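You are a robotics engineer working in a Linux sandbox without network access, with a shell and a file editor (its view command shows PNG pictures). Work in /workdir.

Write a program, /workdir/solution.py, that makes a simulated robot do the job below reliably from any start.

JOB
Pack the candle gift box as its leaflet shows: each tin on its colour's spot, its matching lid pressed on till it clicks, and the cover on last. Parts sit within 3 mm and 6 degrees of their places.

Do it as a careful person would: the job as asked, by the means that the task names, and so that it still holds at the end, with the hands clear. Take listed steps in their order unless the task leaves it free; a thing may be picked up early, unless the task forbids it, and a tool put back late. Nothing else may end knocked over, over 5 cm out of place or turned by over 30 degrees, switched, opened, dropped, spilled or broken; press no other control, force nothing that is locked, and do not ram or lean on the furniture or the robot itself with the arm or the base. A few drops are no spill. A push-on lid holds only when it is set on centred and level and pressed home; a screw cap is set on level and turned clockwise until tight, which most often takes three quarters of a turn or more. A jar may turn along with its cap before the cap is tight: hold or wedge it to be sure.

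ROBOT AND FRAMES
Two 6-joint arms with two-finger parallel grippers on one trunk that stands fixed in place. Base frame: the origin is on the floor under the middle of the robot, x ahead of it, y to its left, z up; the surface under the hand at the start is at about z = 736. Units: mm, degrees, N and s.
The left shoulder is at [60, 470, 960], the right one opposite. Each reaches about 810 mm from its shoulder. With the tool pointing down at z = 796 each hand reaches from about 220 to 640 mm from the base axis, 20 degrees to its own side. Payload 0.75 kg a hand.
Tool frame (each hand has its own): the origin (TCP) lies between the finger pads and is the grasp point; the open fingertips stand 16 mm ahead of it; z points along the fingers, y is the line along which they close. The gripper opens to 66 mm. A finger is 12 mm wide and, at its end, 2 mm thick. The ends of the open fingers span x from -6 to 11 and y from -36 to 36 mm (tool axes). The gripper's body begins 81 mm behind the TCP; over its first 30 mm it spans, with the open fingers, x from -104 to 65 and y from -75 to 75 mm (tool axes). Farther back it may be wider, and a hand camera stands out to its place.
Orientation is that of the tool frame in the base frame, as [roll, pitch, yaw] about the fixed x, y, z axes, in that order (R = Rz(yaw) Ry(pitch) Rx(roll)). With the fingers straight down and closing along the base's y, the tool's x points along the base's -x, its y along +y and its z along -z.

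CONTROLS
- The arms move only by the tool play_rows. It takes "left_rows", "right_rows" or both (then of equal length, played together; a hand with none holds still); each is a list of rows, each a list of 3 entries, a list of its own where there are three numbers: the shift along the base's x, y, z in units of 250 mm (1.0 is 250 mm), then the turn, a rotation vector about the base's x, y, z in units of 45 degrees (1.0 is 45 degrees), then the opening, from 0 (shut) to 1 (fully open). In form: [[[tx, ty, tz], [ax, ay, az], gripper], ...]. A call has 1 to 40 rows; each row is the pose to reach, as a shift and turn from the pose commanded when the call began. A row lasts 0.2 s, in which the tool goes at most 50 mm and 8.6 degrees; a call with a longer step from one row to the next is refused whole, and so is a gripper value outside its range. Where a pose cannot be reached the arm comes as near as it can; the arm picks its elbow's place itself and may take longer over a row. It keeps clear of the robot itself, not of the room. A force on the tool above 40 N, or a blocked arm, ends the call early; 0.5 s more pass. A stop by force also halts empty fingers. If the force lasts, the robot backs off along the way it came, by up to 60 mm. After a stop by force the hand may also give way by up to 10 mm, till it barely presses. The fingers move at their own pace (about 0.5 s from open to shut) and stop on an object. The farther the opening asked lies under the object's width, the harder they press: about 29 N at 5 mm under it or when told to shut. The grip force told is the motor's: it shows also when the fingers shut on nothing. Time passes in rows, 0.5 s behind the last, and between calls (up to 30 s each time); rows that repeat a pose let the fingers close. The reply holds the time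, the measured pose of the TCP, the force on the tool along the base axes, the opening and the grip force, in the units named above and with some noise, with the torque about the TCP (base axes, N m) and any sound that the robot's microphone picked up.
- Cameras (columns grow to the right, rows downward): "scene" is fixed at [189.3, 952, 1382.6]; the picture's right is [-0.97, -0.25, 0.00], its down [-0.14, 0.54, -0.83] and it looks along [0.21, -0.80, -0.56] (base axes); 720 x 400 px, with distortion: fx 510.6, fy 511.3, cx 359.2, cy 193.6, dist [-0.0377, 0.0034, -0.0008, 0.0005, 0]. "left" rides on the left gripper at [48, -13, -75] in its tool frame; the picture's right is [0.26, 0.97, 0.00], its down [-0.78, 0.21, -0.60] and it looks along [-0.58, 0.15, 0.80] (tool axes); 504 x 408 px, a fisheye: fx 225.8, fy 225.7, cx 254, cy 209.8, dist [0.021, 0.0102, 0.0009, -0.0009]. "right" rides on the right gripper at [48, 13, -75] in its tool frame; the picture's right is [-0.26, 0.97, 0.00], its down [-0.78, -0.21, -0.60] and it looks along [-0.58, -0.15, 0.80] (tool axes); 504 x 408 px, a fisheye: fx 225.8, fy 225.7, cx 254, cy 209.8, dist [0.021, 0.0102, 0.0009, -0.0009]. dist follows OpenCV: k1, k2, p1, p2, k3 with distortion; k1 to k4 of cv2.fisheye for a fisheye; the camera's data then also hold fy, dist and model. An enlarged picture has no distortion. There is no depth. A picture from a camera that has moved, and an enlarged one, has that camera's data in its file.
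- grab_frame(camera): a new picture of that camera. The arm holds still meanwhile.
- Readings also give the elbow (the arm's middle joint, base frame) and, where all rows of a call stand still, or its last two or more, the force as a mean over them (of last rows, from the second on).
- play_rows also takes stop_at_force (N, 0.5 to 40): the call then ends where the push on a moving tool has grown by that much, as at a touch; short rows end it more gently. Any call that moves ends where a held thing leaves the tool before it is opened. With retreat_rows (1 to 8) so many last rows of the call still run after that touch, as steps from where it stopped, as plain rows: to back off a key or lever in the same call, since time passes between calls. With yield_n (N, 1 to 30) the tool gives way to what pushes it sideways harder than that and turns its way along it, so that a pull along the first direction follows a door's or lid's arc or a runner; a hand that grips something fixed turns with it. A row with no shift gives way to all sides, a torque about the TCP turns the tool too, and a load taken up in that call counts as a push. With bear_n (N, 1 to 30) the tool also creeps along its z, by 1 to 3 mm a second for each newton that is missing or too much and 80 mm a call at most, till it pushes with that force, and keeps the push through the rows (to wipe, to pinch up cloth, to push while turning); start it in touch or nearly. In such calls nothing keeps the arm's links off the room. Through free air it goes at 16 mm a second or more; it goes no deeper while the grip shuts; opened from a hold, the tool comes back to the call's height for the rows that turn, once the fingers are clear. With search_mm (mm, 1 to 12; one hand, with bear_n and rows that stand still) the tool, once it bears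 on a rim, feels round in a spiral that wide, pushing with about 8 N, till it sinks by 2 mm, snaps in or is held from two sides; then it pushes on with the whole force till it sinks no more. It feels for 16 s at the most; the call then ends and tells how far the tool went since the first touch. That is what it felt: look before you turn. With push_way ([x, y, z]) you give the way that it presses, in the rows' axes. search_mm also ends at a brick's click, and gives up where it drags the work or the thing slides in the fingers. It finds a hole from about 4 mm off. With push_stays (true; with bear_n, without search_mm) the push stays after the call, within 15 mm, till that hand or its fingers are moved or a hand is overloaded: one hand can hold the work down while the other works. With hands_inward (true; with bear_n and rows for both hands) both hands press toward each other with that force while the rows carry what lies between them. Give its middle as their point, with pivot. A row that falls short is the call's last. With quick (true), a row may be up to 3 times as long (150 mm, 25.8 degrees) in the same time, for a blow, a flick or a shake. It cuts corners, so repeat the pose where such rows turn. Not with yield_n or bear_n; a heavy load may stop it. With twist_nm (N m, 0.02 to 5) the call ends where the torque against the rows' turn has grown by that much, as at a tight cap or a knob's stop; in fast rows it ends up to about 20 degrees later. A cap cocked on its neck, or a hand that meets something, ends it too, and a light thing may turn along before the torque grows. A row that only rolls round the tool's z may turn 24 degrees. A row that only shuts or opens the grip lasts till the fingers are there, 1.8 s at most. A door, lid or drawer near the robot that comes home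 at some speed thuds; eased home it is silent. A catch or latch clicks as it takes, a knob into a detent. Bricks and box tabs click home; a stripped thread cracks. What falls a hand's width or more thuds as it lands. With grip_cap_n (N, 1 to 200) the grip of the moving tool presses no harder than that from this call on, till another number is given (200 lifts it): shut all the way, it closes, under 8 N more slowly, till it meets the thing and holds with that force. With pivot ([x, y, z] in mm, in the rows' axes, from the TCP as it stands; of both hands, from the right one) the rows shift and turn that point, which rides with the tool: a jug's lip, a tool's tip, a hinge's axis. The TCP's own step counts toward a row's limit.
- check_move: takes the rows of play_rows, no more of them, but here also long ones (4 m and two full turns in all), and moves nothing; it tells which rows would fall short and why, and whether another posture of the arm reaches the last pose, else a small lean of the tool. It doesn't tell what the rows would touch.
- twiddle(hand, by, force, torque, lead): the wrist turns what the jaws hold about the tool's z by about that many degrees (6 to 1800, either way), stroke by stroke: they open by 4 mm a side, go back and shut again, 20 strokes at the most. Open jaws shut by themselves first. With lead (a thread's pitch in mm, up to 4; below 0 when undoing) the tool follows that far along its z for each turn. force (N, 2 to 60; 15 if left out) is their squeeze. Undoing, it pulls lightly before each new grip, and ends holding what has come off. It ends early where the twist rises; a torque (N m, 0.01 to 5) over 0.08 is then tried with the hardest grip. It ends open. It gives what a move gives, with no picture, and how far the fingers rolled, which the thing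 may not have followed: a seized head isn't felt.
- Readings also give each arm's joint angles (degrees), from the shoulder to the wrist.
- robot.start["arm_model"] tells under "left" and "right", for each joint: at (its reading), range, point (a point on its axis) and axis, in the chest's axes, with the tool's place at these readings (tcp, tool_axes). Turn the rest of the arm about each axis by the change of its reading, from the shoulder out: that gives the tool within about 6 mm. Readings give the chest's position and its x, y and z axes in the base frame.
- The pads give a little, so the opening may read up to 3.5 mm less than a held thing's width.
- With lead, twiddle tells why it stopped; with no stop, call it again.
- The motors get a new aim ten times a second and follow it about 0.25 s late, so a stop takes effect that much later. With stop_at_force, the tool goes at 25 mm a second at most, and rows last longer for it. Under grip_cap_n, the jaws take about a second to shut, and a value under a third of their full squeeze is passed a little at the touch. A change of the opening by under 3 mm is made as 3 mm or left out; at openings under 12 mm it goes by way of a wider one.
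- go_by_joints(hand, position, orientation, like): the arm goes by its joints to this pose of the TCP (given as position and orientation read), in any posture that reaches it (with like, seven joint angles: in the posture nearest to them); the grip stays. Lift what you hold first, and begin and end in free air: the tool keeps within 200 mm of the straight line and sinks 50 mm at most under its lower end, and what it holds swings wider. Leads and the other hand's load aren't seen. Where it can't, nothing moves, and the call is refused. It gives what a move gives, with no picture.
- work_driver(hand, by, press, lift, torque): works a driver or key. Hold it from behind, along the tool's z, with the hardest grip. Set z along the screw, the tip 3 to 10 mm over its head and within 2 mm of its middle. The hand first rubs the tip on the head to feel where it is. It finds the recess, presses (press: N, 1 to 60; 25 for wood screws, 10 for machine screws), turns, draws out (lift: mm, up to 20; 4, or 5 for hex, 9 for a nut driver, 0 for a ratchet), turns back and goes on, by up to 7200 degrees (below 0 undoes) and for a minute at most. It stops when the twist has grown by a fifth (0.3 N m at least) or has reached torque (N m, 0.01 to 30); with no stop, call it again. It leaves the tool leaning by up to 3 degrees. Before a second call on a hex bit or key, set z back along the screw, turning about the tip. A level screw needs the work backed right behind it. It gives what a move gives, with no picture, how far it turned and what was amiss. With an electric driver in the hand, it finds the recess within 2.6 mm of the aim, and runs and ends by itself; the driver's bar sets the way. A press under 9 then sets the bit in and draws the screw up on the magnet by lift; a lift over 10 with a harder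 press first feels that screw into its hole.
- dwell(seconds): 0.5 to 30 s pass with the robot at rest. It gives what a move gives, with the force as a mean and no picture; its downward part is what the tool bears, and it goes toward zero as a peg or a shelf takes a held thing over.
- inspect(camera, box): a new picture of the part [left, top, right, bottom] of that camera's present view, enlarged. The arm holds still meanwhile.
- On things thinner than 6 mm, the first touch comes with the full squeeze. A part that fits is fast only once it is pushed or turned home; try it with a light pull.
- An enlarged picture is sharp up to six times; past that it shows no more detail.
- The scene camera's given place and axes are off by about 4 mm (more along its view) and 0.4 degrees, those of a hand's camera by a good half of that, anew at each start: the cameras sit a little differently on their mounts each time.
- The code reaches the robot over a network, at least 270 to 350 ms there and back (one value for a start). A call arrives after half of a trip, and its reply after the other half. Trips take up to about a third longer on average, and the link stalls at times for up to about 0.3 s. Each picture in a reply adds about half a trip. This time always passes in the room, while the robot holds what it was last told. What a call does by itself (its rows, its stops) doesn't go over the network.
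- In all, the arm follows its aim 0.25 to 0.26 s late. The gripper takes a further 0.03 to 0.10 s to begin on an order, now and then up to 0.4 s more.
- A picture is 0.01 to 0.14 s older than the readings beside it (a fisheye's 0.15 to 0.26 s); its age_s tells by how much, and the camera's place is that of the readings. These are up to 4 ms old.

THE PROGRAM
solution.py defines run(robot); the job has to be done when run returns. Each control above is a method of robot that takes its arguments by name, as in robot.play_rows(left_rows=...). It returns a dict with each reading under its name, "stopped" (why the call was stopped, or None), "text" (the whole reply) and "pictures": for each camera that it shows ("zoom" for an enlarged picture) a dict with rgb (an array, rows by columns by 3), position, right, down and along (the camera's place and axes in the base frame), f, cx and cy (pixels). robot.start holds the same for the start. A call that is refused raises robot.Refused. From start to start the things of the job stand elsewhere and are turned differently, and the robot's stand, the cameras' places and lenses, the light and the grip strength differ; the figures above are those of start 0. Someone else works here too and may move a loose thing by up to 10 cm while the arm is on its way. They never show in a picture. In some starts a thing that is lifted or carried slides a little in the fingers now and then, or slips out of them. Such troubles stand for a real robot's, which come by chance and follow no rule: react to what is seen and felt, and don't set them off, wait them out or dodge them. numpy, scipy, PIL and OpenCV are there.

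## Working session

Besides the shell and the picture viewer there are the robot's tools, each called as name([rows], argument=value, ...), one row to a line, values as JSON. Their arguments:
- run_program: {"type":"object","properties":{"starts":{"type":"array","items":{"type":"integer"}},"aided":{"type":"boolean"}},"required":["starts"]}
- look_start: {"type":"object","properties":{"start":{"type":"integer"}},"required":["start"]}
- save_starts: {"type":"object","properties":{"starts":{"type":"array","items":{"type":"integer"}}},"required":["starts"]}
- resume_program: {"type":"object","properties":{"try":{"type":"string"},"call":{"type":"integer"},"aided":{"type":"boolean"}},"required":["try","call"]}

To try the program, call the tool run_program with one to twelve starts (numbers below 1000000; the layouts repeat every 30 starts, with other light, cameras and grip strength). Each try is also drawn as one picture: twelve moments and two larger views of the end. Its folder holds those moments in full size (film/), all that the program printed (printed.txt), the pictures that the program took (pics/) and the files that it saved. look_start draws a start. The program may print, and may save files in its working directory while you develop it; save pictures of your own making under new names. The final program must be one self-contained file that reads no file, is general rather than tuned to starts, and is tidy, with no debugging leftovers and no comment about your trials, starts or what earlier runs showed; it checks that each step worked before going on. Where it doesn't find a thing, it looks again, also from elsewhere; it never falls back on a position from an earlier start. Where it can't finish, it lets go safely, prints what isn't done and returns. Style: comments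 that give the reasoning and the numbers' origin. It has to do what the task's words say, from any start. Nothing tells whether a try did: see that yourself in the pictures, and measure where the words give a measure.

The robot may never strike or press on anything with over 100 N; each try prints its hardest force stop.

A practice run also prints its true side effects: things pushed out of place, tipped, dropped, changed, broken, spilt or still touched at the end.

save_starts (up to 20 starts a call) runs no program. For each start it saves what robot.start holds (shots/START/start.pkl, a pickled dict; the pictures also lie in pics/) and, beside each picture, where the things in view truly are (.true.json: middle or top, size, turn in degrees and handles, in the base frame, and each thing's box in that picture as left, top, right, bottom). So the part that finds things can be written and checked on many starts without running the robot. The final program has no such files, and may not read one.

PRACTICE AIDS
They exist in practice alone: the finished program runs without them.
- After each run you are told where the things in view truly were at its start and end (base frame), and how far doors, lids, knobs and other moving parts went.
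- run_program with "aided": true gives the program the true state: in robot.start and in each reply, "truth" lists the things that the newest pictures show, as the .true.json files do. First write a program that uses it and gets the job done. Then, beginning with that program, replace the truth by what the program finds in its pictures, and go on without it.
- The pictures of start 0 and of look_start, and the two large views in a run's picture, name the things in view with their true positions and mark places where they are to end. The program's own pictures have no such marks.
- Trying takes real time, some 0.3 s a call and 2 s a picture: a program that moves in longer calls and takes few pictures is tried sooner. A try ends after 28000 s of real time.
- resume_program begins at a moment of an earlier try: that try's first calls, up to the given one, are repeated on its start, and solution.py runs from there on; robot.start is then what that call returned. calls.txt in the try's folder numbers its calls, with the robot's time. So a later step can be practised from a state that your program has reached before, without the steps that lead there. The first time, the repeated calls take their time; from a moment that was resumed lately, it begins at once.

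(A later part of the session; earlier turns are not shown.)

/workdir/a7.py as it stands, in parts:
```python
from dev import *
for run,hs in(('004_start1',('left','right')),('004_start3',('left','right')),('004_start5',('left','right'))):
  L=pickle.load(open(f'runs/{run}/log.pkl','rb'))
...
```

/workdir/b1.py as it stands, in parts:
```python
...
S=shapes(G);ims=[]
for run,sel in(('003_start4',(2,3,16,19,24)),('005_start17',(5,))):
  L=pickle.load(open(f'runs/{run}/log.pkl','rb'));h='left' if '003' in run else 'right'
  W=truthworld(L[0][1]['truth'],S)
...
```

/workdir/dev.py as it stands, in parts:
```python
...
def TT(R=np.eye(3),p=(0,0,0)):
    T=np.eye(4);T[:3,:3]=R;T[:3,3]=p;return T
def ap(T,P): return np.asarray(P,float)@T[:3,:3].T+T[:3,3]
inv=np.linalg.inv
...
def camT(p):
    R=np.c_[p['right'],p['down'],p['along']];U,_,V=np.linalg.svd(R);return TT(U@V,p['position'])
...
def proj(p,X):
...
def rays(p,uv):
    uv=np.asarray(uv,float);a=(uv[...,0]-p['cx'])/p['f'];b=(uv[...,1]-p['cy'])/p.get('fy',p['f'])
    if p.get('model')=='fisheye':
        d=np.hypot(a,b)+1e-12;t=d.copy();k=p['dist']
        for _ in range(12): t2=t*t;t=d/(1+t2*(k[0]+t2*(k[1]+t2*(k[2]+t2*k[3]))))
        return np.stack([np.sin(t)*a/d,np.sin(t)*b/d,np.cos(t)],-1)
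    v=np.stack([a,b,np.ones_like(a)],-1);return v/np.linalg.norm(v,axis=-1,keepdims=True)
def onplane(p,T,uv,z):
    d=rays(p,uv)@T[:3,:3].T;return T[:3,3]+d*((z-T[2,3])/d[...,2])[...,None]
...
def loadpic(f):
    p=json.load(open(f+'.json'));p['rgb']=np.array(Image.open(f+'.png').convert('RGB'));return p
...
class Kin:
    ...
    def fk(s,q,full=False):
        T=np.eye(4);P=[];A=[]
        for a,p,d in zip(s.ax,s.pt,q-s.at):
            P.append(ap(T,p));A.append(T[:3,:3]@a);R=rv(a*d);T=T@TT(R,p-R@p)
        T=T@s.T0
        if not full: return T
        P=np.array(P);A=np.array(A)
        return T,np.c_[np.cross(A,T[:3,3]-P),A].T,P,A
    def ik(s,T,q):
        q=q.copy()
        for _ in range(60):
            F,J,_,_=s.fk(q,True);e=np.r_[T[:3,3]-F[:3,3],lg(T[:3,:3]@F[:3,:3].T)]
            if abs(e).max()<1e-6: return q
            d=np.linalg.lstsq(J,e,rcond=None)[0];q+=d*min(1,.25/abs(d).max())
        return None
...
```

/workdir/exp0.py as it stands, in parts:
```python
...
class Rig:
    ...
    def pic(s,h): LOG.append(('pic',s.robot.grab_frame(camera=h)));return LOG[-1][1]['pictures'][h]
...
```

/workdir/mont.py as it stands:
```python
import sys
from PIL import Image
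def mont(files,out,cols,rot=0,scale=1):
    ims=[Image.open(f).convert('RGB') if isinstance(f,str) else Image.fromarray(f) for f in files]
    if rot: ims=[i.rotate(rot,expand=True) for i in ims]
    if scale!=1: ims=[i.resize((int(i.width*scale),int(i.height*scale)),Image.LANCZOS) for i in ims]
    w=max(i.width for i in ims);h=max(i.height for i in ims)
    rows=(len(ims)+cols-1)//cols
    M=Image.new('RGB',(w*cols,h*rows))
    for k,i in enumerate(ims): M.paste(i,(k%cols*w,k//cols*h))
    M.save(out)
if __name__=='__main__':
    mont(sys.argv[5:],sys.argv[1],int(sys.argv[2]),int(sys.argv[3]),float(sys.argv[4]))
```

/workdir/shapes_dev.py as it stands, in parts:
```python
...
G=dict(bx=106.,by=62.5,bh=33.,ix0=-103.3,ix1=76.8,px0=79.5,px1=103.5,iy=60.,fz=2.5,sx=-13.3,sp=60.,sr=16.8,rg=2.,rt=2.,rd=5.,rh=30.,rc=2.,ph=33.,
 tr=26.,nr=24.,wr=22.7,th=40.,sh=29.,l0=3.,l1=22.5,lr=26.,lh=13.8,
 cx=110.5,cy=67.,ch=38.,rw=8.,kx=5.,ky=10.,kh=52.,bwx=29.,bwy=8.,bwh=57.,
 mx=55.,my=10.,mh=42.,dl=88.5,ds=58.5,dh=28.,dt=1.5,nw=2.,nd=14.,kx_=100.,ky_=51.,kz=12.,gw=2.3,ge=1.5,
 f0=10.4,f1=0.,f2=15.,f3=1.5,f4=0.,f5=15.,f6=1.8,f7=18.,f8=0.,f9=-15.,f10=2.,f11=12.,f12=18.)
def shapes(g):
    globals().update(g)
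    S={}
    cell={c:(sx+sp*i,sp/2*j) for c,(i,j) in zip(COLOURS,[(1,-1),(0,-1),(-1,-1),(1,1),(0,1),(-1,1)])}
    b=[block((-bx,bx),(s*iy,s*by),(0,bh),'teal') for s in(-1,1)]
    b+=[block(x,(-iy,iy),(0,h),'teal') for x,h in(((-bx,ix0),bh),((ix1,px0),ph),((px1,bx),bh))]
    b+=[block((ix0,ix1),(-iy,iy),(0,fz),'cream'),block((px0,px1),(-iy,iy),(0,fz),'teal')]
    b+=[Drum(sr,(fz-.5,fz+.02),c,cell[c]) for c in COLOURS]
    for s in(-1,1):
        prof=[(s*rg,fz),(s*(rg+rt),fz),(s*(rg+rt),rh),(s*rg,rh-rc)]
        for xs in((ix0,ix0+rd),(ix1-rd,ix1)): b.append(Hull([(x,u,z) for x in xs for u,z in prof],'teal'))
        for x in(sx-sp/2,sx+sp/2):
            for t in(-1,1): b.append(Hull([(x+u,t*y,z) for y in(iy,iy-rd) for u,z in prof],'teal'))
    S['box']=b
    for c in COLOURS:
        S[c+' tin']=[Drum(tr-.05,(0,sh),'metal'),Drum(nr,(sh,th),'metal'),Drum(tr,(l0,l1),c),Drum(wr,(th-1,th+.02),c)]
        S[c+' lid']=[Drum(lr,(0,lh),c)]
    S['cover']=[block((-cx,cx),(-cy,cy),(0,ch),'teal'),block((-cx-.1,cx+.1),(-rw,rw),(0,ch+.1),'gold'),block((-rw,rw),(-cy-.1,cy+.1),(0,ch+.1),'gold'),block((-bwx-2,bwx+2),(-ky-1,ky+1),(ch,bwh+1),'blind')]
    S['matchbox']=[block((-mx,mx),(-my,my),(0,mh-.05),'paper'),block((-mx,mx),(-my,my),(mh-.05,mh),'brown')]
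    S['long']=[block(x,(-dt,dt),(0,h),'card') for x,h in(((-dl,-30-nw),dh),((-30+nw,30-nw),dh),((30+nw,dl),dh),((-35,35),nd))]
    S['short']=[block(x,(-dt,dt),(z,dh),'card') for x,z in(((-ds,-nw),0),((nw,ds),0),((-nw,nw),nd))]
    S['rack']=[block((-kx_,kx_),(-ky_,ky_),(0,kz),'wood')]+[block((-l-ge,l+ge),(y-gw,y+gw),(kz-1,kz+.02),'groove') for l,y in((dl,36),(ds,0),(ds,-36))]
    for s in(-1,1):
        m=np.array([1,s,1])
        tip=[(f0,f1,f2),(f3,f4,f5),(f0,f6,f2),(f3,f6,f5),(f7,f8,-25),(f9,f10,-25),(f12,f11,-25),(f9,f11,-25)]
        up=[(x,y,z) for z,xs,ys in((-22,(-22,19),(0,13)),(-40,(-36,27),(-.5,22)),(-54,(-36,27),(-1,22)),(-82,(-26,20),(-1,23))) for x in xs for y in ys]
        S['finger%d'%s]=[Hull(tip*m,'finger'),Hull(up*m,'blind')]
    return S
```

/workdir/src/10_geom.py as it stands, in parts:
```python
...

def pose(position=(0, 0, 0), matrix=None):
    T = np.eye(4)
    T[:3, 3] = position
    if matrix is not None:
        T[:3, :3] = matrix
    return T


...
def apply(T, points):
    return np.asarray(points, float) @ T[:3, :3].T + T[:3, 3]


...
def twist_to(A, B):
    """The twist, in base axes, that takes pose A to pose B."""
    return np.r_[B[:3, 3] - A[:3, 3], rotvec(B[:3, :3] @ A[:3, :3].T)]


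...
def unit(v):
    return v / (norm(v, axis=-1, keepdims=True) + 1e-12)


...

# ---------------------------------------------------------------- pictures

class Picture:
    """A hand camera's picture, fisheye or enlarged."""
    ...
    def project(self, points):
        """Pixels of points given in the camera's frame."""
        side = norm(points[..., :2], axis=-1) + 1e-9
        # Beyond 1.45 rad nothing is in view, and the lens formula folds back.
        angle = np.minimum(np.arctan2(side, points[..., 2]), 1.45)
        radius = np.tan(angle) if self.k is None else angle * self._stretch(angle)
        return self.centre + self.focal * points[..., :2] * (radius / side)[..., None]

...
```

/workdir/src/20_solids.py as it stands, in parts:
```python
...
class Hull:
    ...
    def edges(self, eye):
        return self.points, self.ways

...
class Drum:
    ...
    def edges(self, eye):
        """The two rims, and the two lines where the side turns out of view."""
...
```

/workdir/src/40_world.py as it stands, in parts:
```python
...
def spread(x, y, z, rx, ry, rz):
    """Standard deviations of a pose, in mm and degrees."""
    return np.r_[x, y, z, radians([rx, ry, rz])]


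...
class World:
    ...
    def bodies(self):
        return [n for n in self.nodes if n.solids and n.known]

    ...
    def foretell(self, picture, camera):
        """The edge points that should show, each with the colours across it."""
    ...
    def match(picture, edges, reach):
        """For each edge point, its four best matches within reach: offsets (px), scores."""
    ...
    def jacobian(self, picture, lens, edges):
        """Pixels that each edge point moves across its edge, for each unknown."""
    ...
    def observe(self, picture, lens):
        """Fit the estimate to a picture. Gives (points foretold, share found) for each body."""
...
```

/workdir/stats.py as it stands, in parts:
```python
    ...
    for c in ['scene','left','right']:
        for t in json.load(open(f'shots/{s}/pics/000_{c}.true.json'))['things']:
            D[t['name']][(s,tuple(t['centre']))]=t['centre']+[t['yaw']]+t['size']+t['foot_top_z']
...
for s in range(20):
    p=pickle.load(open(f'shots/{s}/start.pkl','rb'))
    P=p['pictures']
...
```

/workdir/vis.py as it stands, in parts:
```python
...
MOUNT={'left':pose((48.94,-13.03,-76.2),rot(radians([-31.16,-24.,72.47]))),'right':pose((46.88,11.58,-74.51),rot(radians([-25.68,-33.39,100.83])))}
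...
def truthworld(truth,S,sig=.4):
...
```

View /workdir/tmp/a.png

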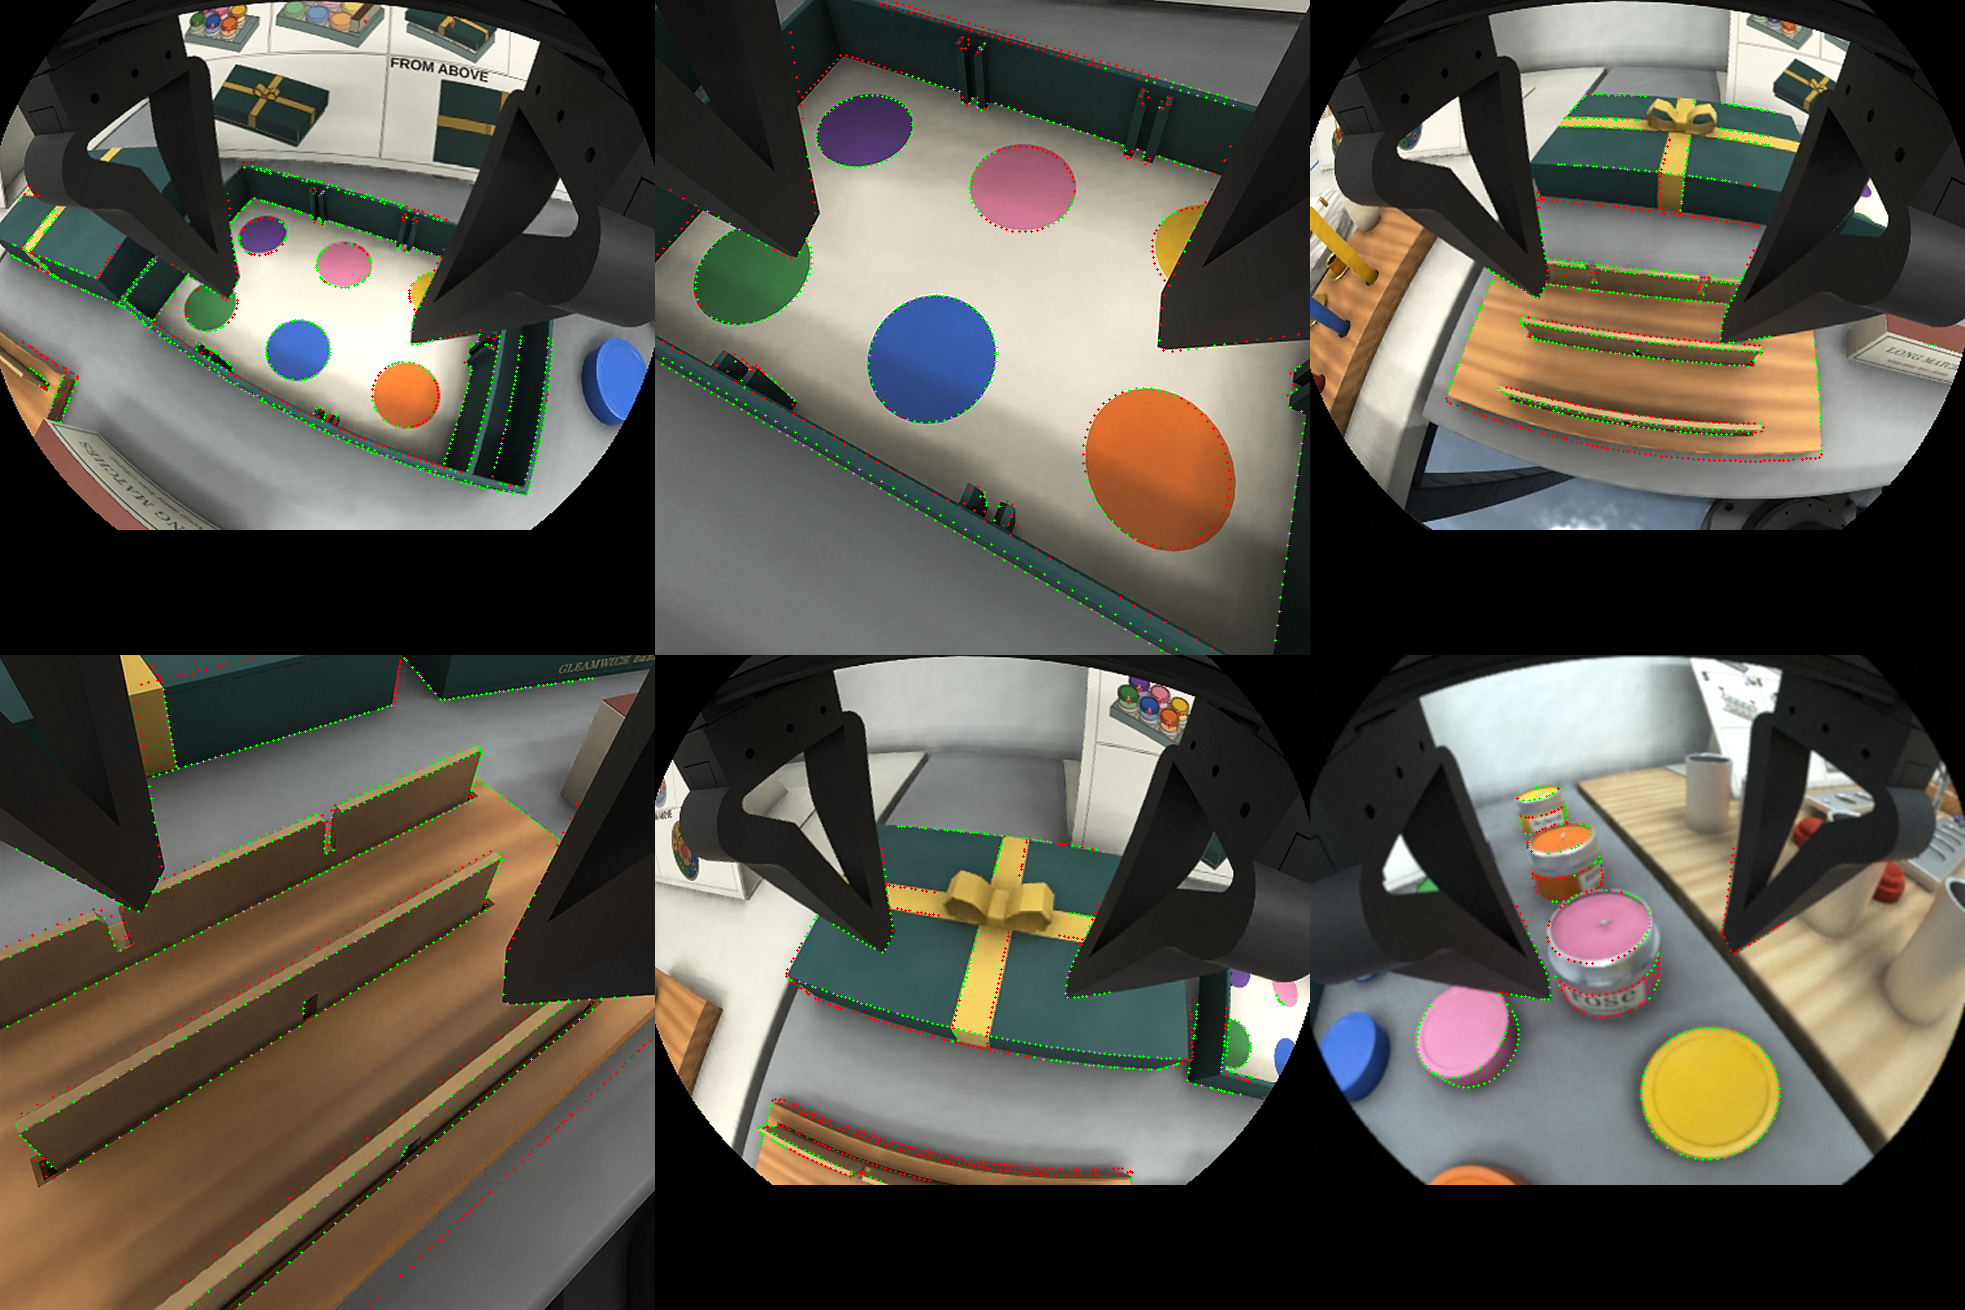

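```bash
cd /workdir; cat > b2.py <<'E'
from vis import *
import sys,multiprocessing as mp
if os.path.exists('tmp/G.json'): G.update(json.load(open('tmp/G.json')))
for a in sys.argv[2:]: k,v=a.split('=');G[k]=float(v)
DATA=[]
for run in('003_start4','005_start17','004_start1','004_start3','004_start5'):
  L=pickle.load(open(f'runs/{run}/log.pkl','rb'));h='left';lk=0
  for k,r in L[1:]:
    h=r.get('h',h)
    if not r['pictures']: lk=k;continue
    p=list(r['pictures'].values())[0]
    if p['position'][1]>-900 and lk!='fric': DATA.append((run,h,p,L[0][1]['truth']))
  if '005' in run: DATA.pop()
for s in range(20):
    r=pickle.load(open(f'shots/{s}/start.pkl','rb'));tr={}
    for c in('left','right','scene'):
        for t in json.load(open(f'shots/{s}/pics/000_{c}.true.json'))['things']: tr[t['name'],tuple(t['centre'])]=t
    for h in HANDS: DATA.append((s,h,r['pictures'][h],sorted(tr.values(),key=lambda t:'gift' not in t['name'])))
names=list(G)
def one(i):
    run,h,p,truth=DATA[i];W=truthworld(truth,S);pic=Picture(h,p)
    R=pic.read@inv(MOUNT[h])
    tool=W.add('tool',[],None,R,spread(5,5,5,2.5,2.5,2.5));lens=W.add('lens',[],tool,MOUNT[h],spread(1.5,1.5,1.5,.2,.2,.2))
    for s in(-1,1): W.add('finger%d'%s,S['finger%d'%s],tool,pose((0,33*s,0)),spread(0,.02,0,0,0,0))
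    sd=np.sqrt(np.diag(W.cov));loc=[n.local.copy() for n in W.nodes]
    o=W.observe(pic,lens);fr=W.last[4].mean()
    if fr<.4: return 0,0,fr,{},None
    x=np.concatenate([twist_to(np.eye(4),inv(a)@n.local) for a,n in zip(loc,W.nodes)])
    e=W.foretell(pic,lens.pose);off,sc=W.match(pic,e,7);J=(W.jacobian(pic,lens,e)*sd)[:,sd>0];x=x[sd>0]/sd[sd>0]
    cam=lens.pose;B=W.bodies();Ts=[b.pose for b in B];og=[apply(inv(T),cam[:3,3]) for T in Ts];Jp=np.zeros((len(J),len(names)))
    for j,S2 in enumerate(SS):
        P=np.vstack([apply(T,np.vstack([s.edges(o_)[0] for s in S2[b.name]])) for b,T,o_ in zip(B,Ts,og)])[e['number']]
        Jp[:,j]=((pic.project(apply(inv(cam),P))-e['pixels'])*e['across']).sum(1)/1e-4
    vote=sc*np.exp(-.5*(off/WID)**2);tot=vote.sum(1)+1e-12;w=tot/(tot+.25)/.5;r=(vote*off).sum(1)/tot
    for b,own in e['owners'].items():
        if 'finger' in b.name and isinstance(run,str): w[own]*=.1
    A=np.c_[J,Jp];H=A.T@(A*w[:,None]);g=A.T@(w*r);n=J.shape[1];H[:n,:n]+=np.eye(n);g[:n]-=x
    K=H[n:,:n]@inv(H[:n,:n])
    return H[n:,n:]-K@H[:n,n:],g[n:]-K@g[:n],fr,{b.name.split()[-1]:v for b,v in o.items()},(lens.pose,lens.local,W.cov[np.ix_(tool.index,tool.index)])
known=dict(bx=106,by=62.5,bh=33,tr=26,lr=26,lh=14,cx=110.5,cy=67,mx=55,my=10,mh=42,dl=88.5,ds=58.5,dh=28,dt=1.5)
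for WID in eval(sys.argv[1]):
    S=shapes(G);SS=[shapes({**G,k:G[k]+1e-4}) for k in names]
    with mp.Pool(2) as P: R=P.map(one,range(len(DATA)))
    H=sum(r[0] for r in R)+np.eye(len(names))*3;g=sum(r[1] for r in R)
    for k,v in known.items(): j=names.index(k);H[j,j]+=300;g[j]+=300*(v-G[k])
    d=np.linalg.solve(H,g)
    for k,v in zip(names,d): G[k]=round(G[k]+float(v)*1.3,2)
    print(WID,np.mean([r[2] for r in R]).round(3),sum(r[2]<.4 for r in R),abs(d).max().round(2),flush=True)
print({k:round(float(np.mean([r[3][k][1] for r in R if k in r[3] and r[3][k][0]>15])),2) for k in set().union(*[r[3] for r in R])})
print(G);json.dump(G,open('tmp/G.json','w'));pickle.dump([(d[0],d[1],Picture(d[1],d[2]).read,r[2],r[4]) for d,r in zip(DATA,R)],open('tmp/poses.pkl','wb'))
E
time python3 b2.py [3,3,2,2,1.5,1.5,1,1] ky_=48 f9=-9 f10=1
```

```text
3 0.755 1 3.71
3 0.856 1 0.94
2 0.861 1 0.93
2 0.858 1 0.4
1.5 0.863 0 0.32
1.5 0.86 1 0.26
1 0.859 1 0.37
1 0.859 1 0.41
{'box': 0.88, 'short': 0.6, 'tin': 0.75, 'long': 0.67, 'finger-1': 0.75, 'rack': 0.91, 'cover': 0.92, 'lid': 0.98, 'finger1': 0.87, 'matchbox': 0.95}
{'bx': 105.72, 'by': 62.15, 'bh': 32.51, 'ix0': -103.06, 'ix1': 75.96, 'px0': 78.82, 'px1': 103.04, 'iy': 59.35, 'fz': 3.29, 'sx': -13.49, 'sp': 60.51, 'sr': 16.79, 'rg': 1.9, 'rt': 3.02, 'rd': 4.1, 'rh': 30.05, 'rc': 1.53, 'ph': 32.76, 'tr': 25.97, 'nr': 21.42, 'wr': 21.31, 'th': 42.1, 'sh': 31.85, 'l0': 3.98, 'l1': 26.67, 'lr': 26.48, 'lh': 13.58, 'cx': 110.58, 'cy': 66.98, 'ch': 34.75, 'rw': 9.23, 'kx': 5.0, 'ky': 9.45, 'kh': 52.0, 'bwx': 28.94, 'bwy': 8.0, 'bwh': 56.64, 'mx': 54.82, 'my': 9.72, 'mh': 41.97, 'dl': 88.51, 'ds': 58.37, 'dh': 27.81, 'dt': 1.17, 'nw': 2.02, 'nd': 13.46, 'kx_': 99.91, 'ky_': 48.09, 'kz': 12.2, 'gw': 2.78, 'ge': 3.11, 'f0': 12.48, 'f1':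 -2.38, 'f2': 9.19, 'f3': 3.6, 'f4': -2.58, 'f5': 8.67, 'f6': -0.74, 'f7': 18.0, 'f8': 0.0, 'f9': -8.36, 'f10': 0.66, 'f11': 13.69, 'f12': 19.44}
real	7m11.515s
user	13m47.084s
sys	0m1.847s
```

View /workdir/tmp/a.png

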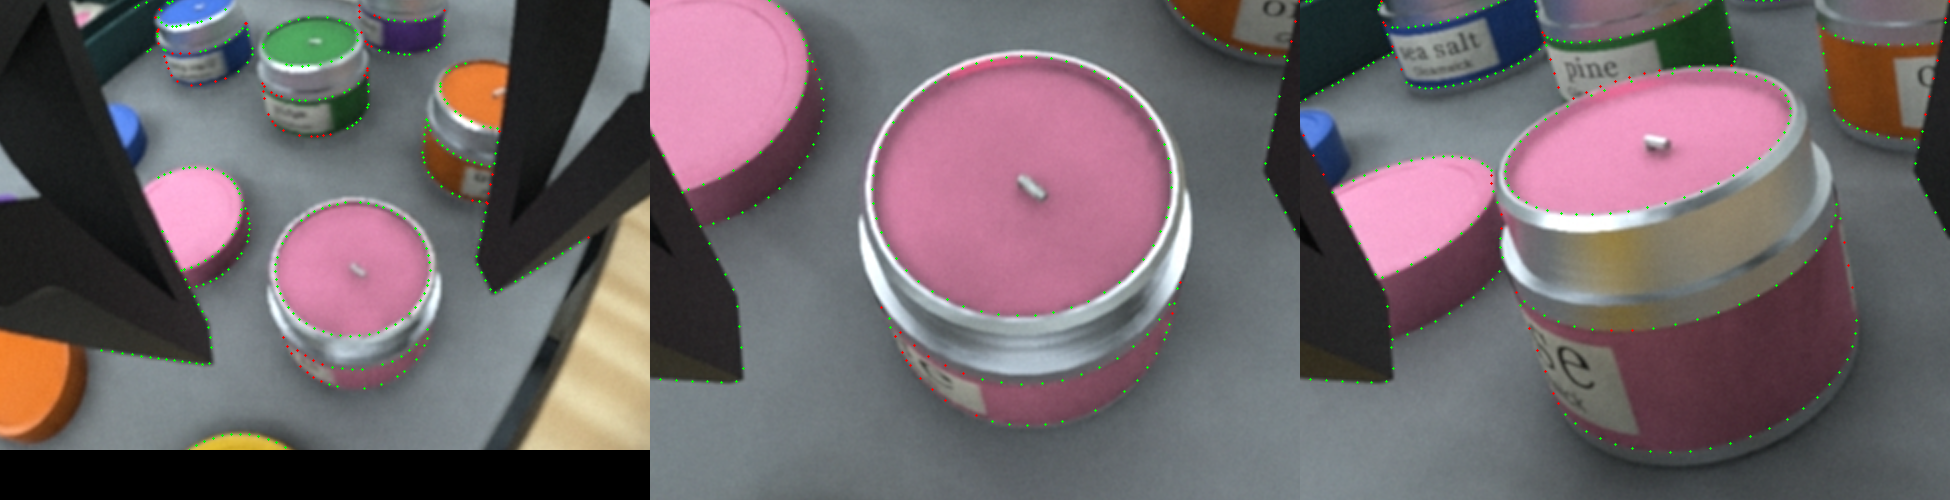

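```bash
cd /workdir; sed -i "s/lens=W.add('lens',\[\],tool,MOUNT\[h\]/lens=W.add('lens',[],tool,pose((48,-13 if h=='left' else 13,-75),MOUNT[h][:3,:3])/" b2.py
N="f0 f2 f3 f5 f6 f9 f10 f11 f12" F="isinstance(d[0],int)" python3 b2.py [2,1.5,1,1] 2>/dev/null| tail -2 | sed "s/.*'f0'/f0/"
python3 - <<'E'
from vis import *
D=pickle.load(open('tmp/poses.pkl','rb'))
for h in HANDS:
    a=np.array([d[4][1][:3,3] for d in D if d[1]==h and d[4]]);print(h,np.median(a,0),a.std(0))
    a=np.array([twist_to(d[2]@inv(MOUNT[h]),d[4][0]@inv(d[4][1])) for d in D if d[1]==h and d[4]]);a[:,3:]*=57.3;print(a.mean(0),a.std(0),abs(a).max(0))
E
N="ge" F="str(d[0])[:3] in('004','003')" python3 b2.py [1] 2>/dev/null | head -2
cat > b3.py <<'E'
from vis import *
from dev import Kin,least_squares
D=pickle.load(open('tmp/poses.pkl','rb'))
for run in('004_start1','004_start3','004_start5','003_start4'):
  L=pickle.load(open(f'runs/{run}/log.pkl','rb'))
  for h in HANDS:
    K=Kin(L[0][1],h);rows=[];qs=[np.radians(r[h+'_joint angles'])[[0,1,3,4,5,6]] for k,r in L if h+'_position' in r];ps=np.array([K.fk(q)[:3,3] for q in qs]);prev=K.at
    for d in D:
        if d[:2]!=(run,h) or d[3]<.7: continue
        R=d[2]@inv(MOUNT[h]);q=K.ik(R,qs[norm(ps-R[:3,3],axis=1).argmin()]);W,J,P,A=K.fk(q,True)
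        e=twist_to(R,d[4][0]@inv(MOUNT[h]));g=np.cross(A,W[:3,3]-120*W[:3,2]-P)[:,2]/500
        Rt=np.kron(np.eye(2),W[:3,:3]);Bs=np.eye(6);Bs[:3,3:]=np.cross(np.eye(3),W[:3,3]-P[1]).T
        ln=np.zeros((6,2));ln[:3,0]=unit(P[2]-P[1]);ln[:3,1]=A[3]
        rows.append((e,dict(off=J*.035,mount=Rt*spread(2,2,2,.3,.3,.3),sag=J*g*[0,.02,.02,.08,.08,0],base=Bs*spread(2,2,2,.5,.5,.5),toolrot=Rt*spread(10,10,3,2,2,2),back=J*np.sign(q-prev)*.005,gs=J*np.tanh(g*100)*.005,gain=J*(q-K.at)*.01,ln=ln*2)));prev=q
    if not rows: continue
    w=1/spread(1,1,1,.3,.3,.3);y=np.concatenate([r[0]*w for r in rows]);print(run,h,len(rows))
    for ks in('off mount','off mount sag','off mount sag base','off mount sag toolrot','off mount sag back','off mount sag gs','off mount sag gain','off mount sag base toolrot back gs gain ln'):
        X=np.vstack([np.hstack([r[1][k] for k in ks.split()])*w[:,None] for r in rows]);x=np.linalg.solve(X.T@X+np.eye(X.shape[1]),X.T@y)
        res=(y-X@x).reshape(-1,6)/w;res[:,3:]*=57.3;print('  ',ks[10:][:12],'%.2f %.2f'%(res[:,:3].std(),res[:,3:].std()),end=';')
    print('\n     ',x[:6]*2,'sag',x[13:17],'base',x[18:24],'tool',x[24:30],'back',x[30:36]*.29,'gs',x[39:41]*.29,'gain',x[42:48])
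E
python3 b3.py
```

```text
{'lid': 1.0, 'box': 0.88, 'tin': 0.78, 'matchbox': 0.96, 'finger-1': 0.51, 'cover': 0.9, 'long': 0.52, 'short': 0.53, 'finger1': 0.86, 'rack': 0.89}
f0: 9.6, 'f1': 0.0, 'f2': 15.77, 'f3': -0.28, 'f4': 0.0, 'f5': 15.73, 'f6': 1.75, 'f7': 18.0, 'f8': 0.0, 'f9': -14.15, 'f10': 3.63, 'f11': 18.31, 'f12': 18.11}
left [ 47.34 -12.87 -75.4 ] [1.64 1.22 1.79]
[ 1.82  1.    0.65  0.19  0.44 -0.4 ] [3.24 3.98 1.1  2.28 1.59 2.17] [ 6.92 10.38  3.07  4.12  4.03  4.4 ]
right [ 48.21  12.2  -74.84] [2.12 1.38 2.65]
[ 1.05 -0.61  0.03 -0.53 -0.06 -0.97] [2.93 3.99 2.66 1.86 2.37 2.86] [ 6.33 10.04  8.6   4.1   5.04  6.  ]
1 0.864 1 0.03
{'tin': 0.69, 'lid': 0.97, 'finger1': 0.86, 'long': 0.71, 'finger-1': 0.82, 'rack': 0.92, 'box': 0.88, 'matchbox': 0.94, 'short': 0.61, 'cover': 0.92}
004_start1 left 22
    0.45 0.08;   sag 0.43 0.08;   sag base 0.28 0.07;   sag toolrot 0.42 0.08;   sag back 0.41 0.08;   sag gs 0.42 0.08;   sag gain 0.37 0.08;   sag base too 0.26 0.06;
      [-1.08  0.48 -0.17  3.5   0.1   0.4 ] sag [ 0.21 -0.    0.15  0.04] base [ 0.07  0.82 -0.22 -0.2  -0.21  0.14] tool [-0.28  0.08  0.79 -0.03 -0.07 -0.2 ] back [ 0.02  0.02  0.02  0.02 -0.01  0.03] gs [0.01 0.03] gain [ 0.14  0.07 -0.1   0.12 -0.13  0.11]
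004_start1 right 22
    0.63 0.11;   sag 0.54 0.11;   sag base 0.32 0.09;   sag toolrot 0.54 0.11;   sag back 0.52 0.11;   sag gs 0.54 0.11;   sag gain 0.47 0.11;   sag base too 0.30 0.08;
      [-0.21 -0.33 -0.39  1.53 -0.31 -0.59] sag [-0.09 -0.16 -0.09 -0.09] base [-0.24 -1.12 -0.27  0.14  0.18 -0.03] tool [ 0.09  0.06 -0.62 -0.1   0.04 -0.29] back [ 0.   -0.01 -0.01  0.    0.   -0.01] gs [0.01 0.01] gain [ 0.2   0.12  0.23  0.03 -0.08  0.1 ]
004_start3 left 20
    0.66 0.12;   sag 0.62 0.11;   sag base 0.29 0.08;   sag toolrot 0.62 0.11;   sag back 0.60 0.12;   sag gs 0.59 0.12;   sag gain 0.58 0.10;   sag base too 0.27 0.07;
      [-1.66  0.2   0.35  5.06 -0.44  1.46] sag [0.07 0.23 0.25 0.14] base [ 0.1   1.44  0.29 -0.79  0.26  0.21] tool [ 0.02  0.06 -0.42  0.13  0.06 -0.73] back [ 0.   -0.01 -0.02  0.   -0.02 -0.01] gs [-0.02  0.07] gain [-0.07  0.01  0.01  0.2  -0.03  0.13]
004_start3 right 22
    0.58 0.10;   sag 0.58 0.10;   sag base 0.39 0.09;   sag toolrot 0.57 0.10;   sag back 0.57 0.09;   sag gs 0.58 0.10;   sag gain 0.56 0.10;   sag base too 0.37 0.09;
      [-0.55 -0.26  0.    1.64  1.37  0.32] sag [-0.03 -0.07  0.05  0.12] base [ 1.54 -0.96 -0.27 -0.27  0.05 -0.07] tool [-0.45  0.01  0.51 -0.11 -0.07  0.16] back [-0.01  0.02  0.03  0.    0.02 -0.01] gs [-0.02 -0.04] gain [-0.21 -0.01  0.04  0.17 -0.03 -0.09]
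004_start5 left 22
    1.42 0.18;   sag 1.20 0.18;   sag base 0.38 0.08;   sag toolrot 1.19 0.18;   sag back 1.12 0.18;   sag gs 1.19 0.18;   sag gain 0.91 0.17;   sag base too 0.38 0.07;
      [ 0.76  0.14 -0.01 -3.09  2.25  1.77] sag [ 0.04 -0.14  0.1   0.11] base [ 2.68 -0.73  0.32  0.36 -0.21 -0.1 ] tool [-0.38  0.21 -0.58  0.02 -0.04 -0.88] back [ 0.03  0.02  0.01 -0.02  0.    0.02] gs [0.05 0.06] gain [-0.59 -0.11 -0.1  -0.07 -0.17 -0.24]
004_start5 right 22
    0.33 0.07;   sag 0.34 0.07;   sag base 0.28 0.06;   sag toolrot 0.33 0.07;   sag back 0.33 0.07;   sag gs 0.34 0.07;   sag gain 0.33 0.06;   sag base too 0.24 0.06;
      [-0.28 -0.12 -0.26  0.78  1.03  1.15] sag [-0.03 -0.08 -0.13  0.01] base [ 0.68 -0.53 -0.14  0.03 -0.05 -0.03] tool [-0.13  0.26 -0.1   0.06 -0.15  0.57] back [-0.01  0.01  0.   -0.    0.01 -0.01] gs [-0.02 -0.03] gain [-0.04  0.1   0.05 -0.01  0.01 -0.13]
003_start4 left 29
    0.90 0.16;   sag 0.89 0.16;   sag base 0.27 0.11;   sag toolrot 0.89 0.16;   sag back 0.87 0.15;   sag gs 0.88 0.16;   sag gain 0.53 0.17;   sag base too 0.25 0.10;
      [ 0.19  0.73 -0.29 -0.95  1.34 -0.24] sag [ 0.04 -0.19  0.13  0.19] base [ 1.2  -0.2  -0.15  0.35 -1.28 -0.02] tool [-0.16 -0.07 -0.   -0.07 -0.05  0.12] back [-0.   -0.01  0.    0.02  0.01 -0.09] gs [-0.02 -0.01] gain [-0.35 -0.17 -0.01 -0.3   0.05 -0.1 ]
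```

```bash
cd /workdir
cat > a2.py <<'E'
from dev import *
P=lambda n:loadpic(f'runs/002_start0/pics/{n:03d}_zoom')
o=lambda n,uv:(P(n),camT(P(n)),uv)
BR=onplane(*o(3,(588,373)),737);BL=onplane(*o(9,(222,998-798)),737)
x=(BR-BL)/np.linalg.norm(BR-BL);F=TT(np.c_[x,np.cross([0,0,1],x),[0,0,1]],(BR+BL)/2-[0,0,1]);w=np.linalg.norm(BR-BL);print(w,F[:3,3])
def hit(n,uv,nrm,d):
    T=inv(F)@camT(P(n));r=T[:3,:3]@rays(P(n),uv);return T[:3,3]+r*(d-T[:3,3]@nrm)/(r@nrm)
TL=hit(2,(167,297),np.array([1,0,0]),-w/2);TR=hit(2,(611,15),np.array([1,0,0]),w/2);print(TL,TR)
u=(TL+TR)/2;a=np.arctan2(u[1],u[2]);print(np.degrees(a),np.linalg.norm(u));n=np.array([0,-np.cos(a),np.sin(a)])
for uv in[(1386,419),(1437,497),(1368,585),(1309,499),(1152,652),(1258,600),(1281,683),(1179,737)]:
    p=hit(4,(uv[0]-720,uv[1]-399),n,0);print(p,np.hypot(p[1],p[2]).round(1))
# neighbour cups
for b,t in(((1226,872),(1227,812)),((1311,882),(1314,817))):
    B=onplane(*o(10,(b[0]-720,b[1]-798)),736);print(B,least_squares(lambda h:(onplane(*o(10,(t[0]-720,t[1]-798)),736+h[0])-B)[:2],[10]).x)
print('table corner',onplane(*o(10,(1353-720,941-798)),736))
from mont import mont
ims=[]
for s in (1,2,9,15,13,17):
    p=pickle.load(open(f'shots/{s}/start.pkl','rb'))['pictures']['scene'];X,Y=np.mgrid[850:100:-2.5,750:-650:-2.5]
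    uv=proj(p,ap(inv(camT(p)),np.stack([X,Y,X*0+740],-1)));im=cv2.remap(p['rgb'],uv.astype(np.float32),None,1);im[20::40,::4]=255;im[::4,20::40]=255;ims.append(im)
mont(ims,'tmp/a.png',3)
E
python3 a2.py
```

```text
423.48878943845904 [637.92 153.8  736.  ]
[-211.74  154.62  258.59] [211.74 152.51 261.37]
30.569653477797214 301.94845946482457
[160.69  40.18  68.02] 79.0
[159.38   5.9    9.98] 11.6
[45.29  4.72  7.98] 9.3
[46.67 40.43 68.45] 79.5
[-134.95   42.92   72.66] 84.4
[-44.24  29.91  50.63] 58.8
[-70.28   6.21  10.51] 12.2
[-157.32   19.71   33.37] 38.8
[ 406.77 -333.56  736.  ] [59.57]
[ 328.15 -332.84  736.  ] [63.85]
table corner [ 277.64 -231.92  736.  ]
```

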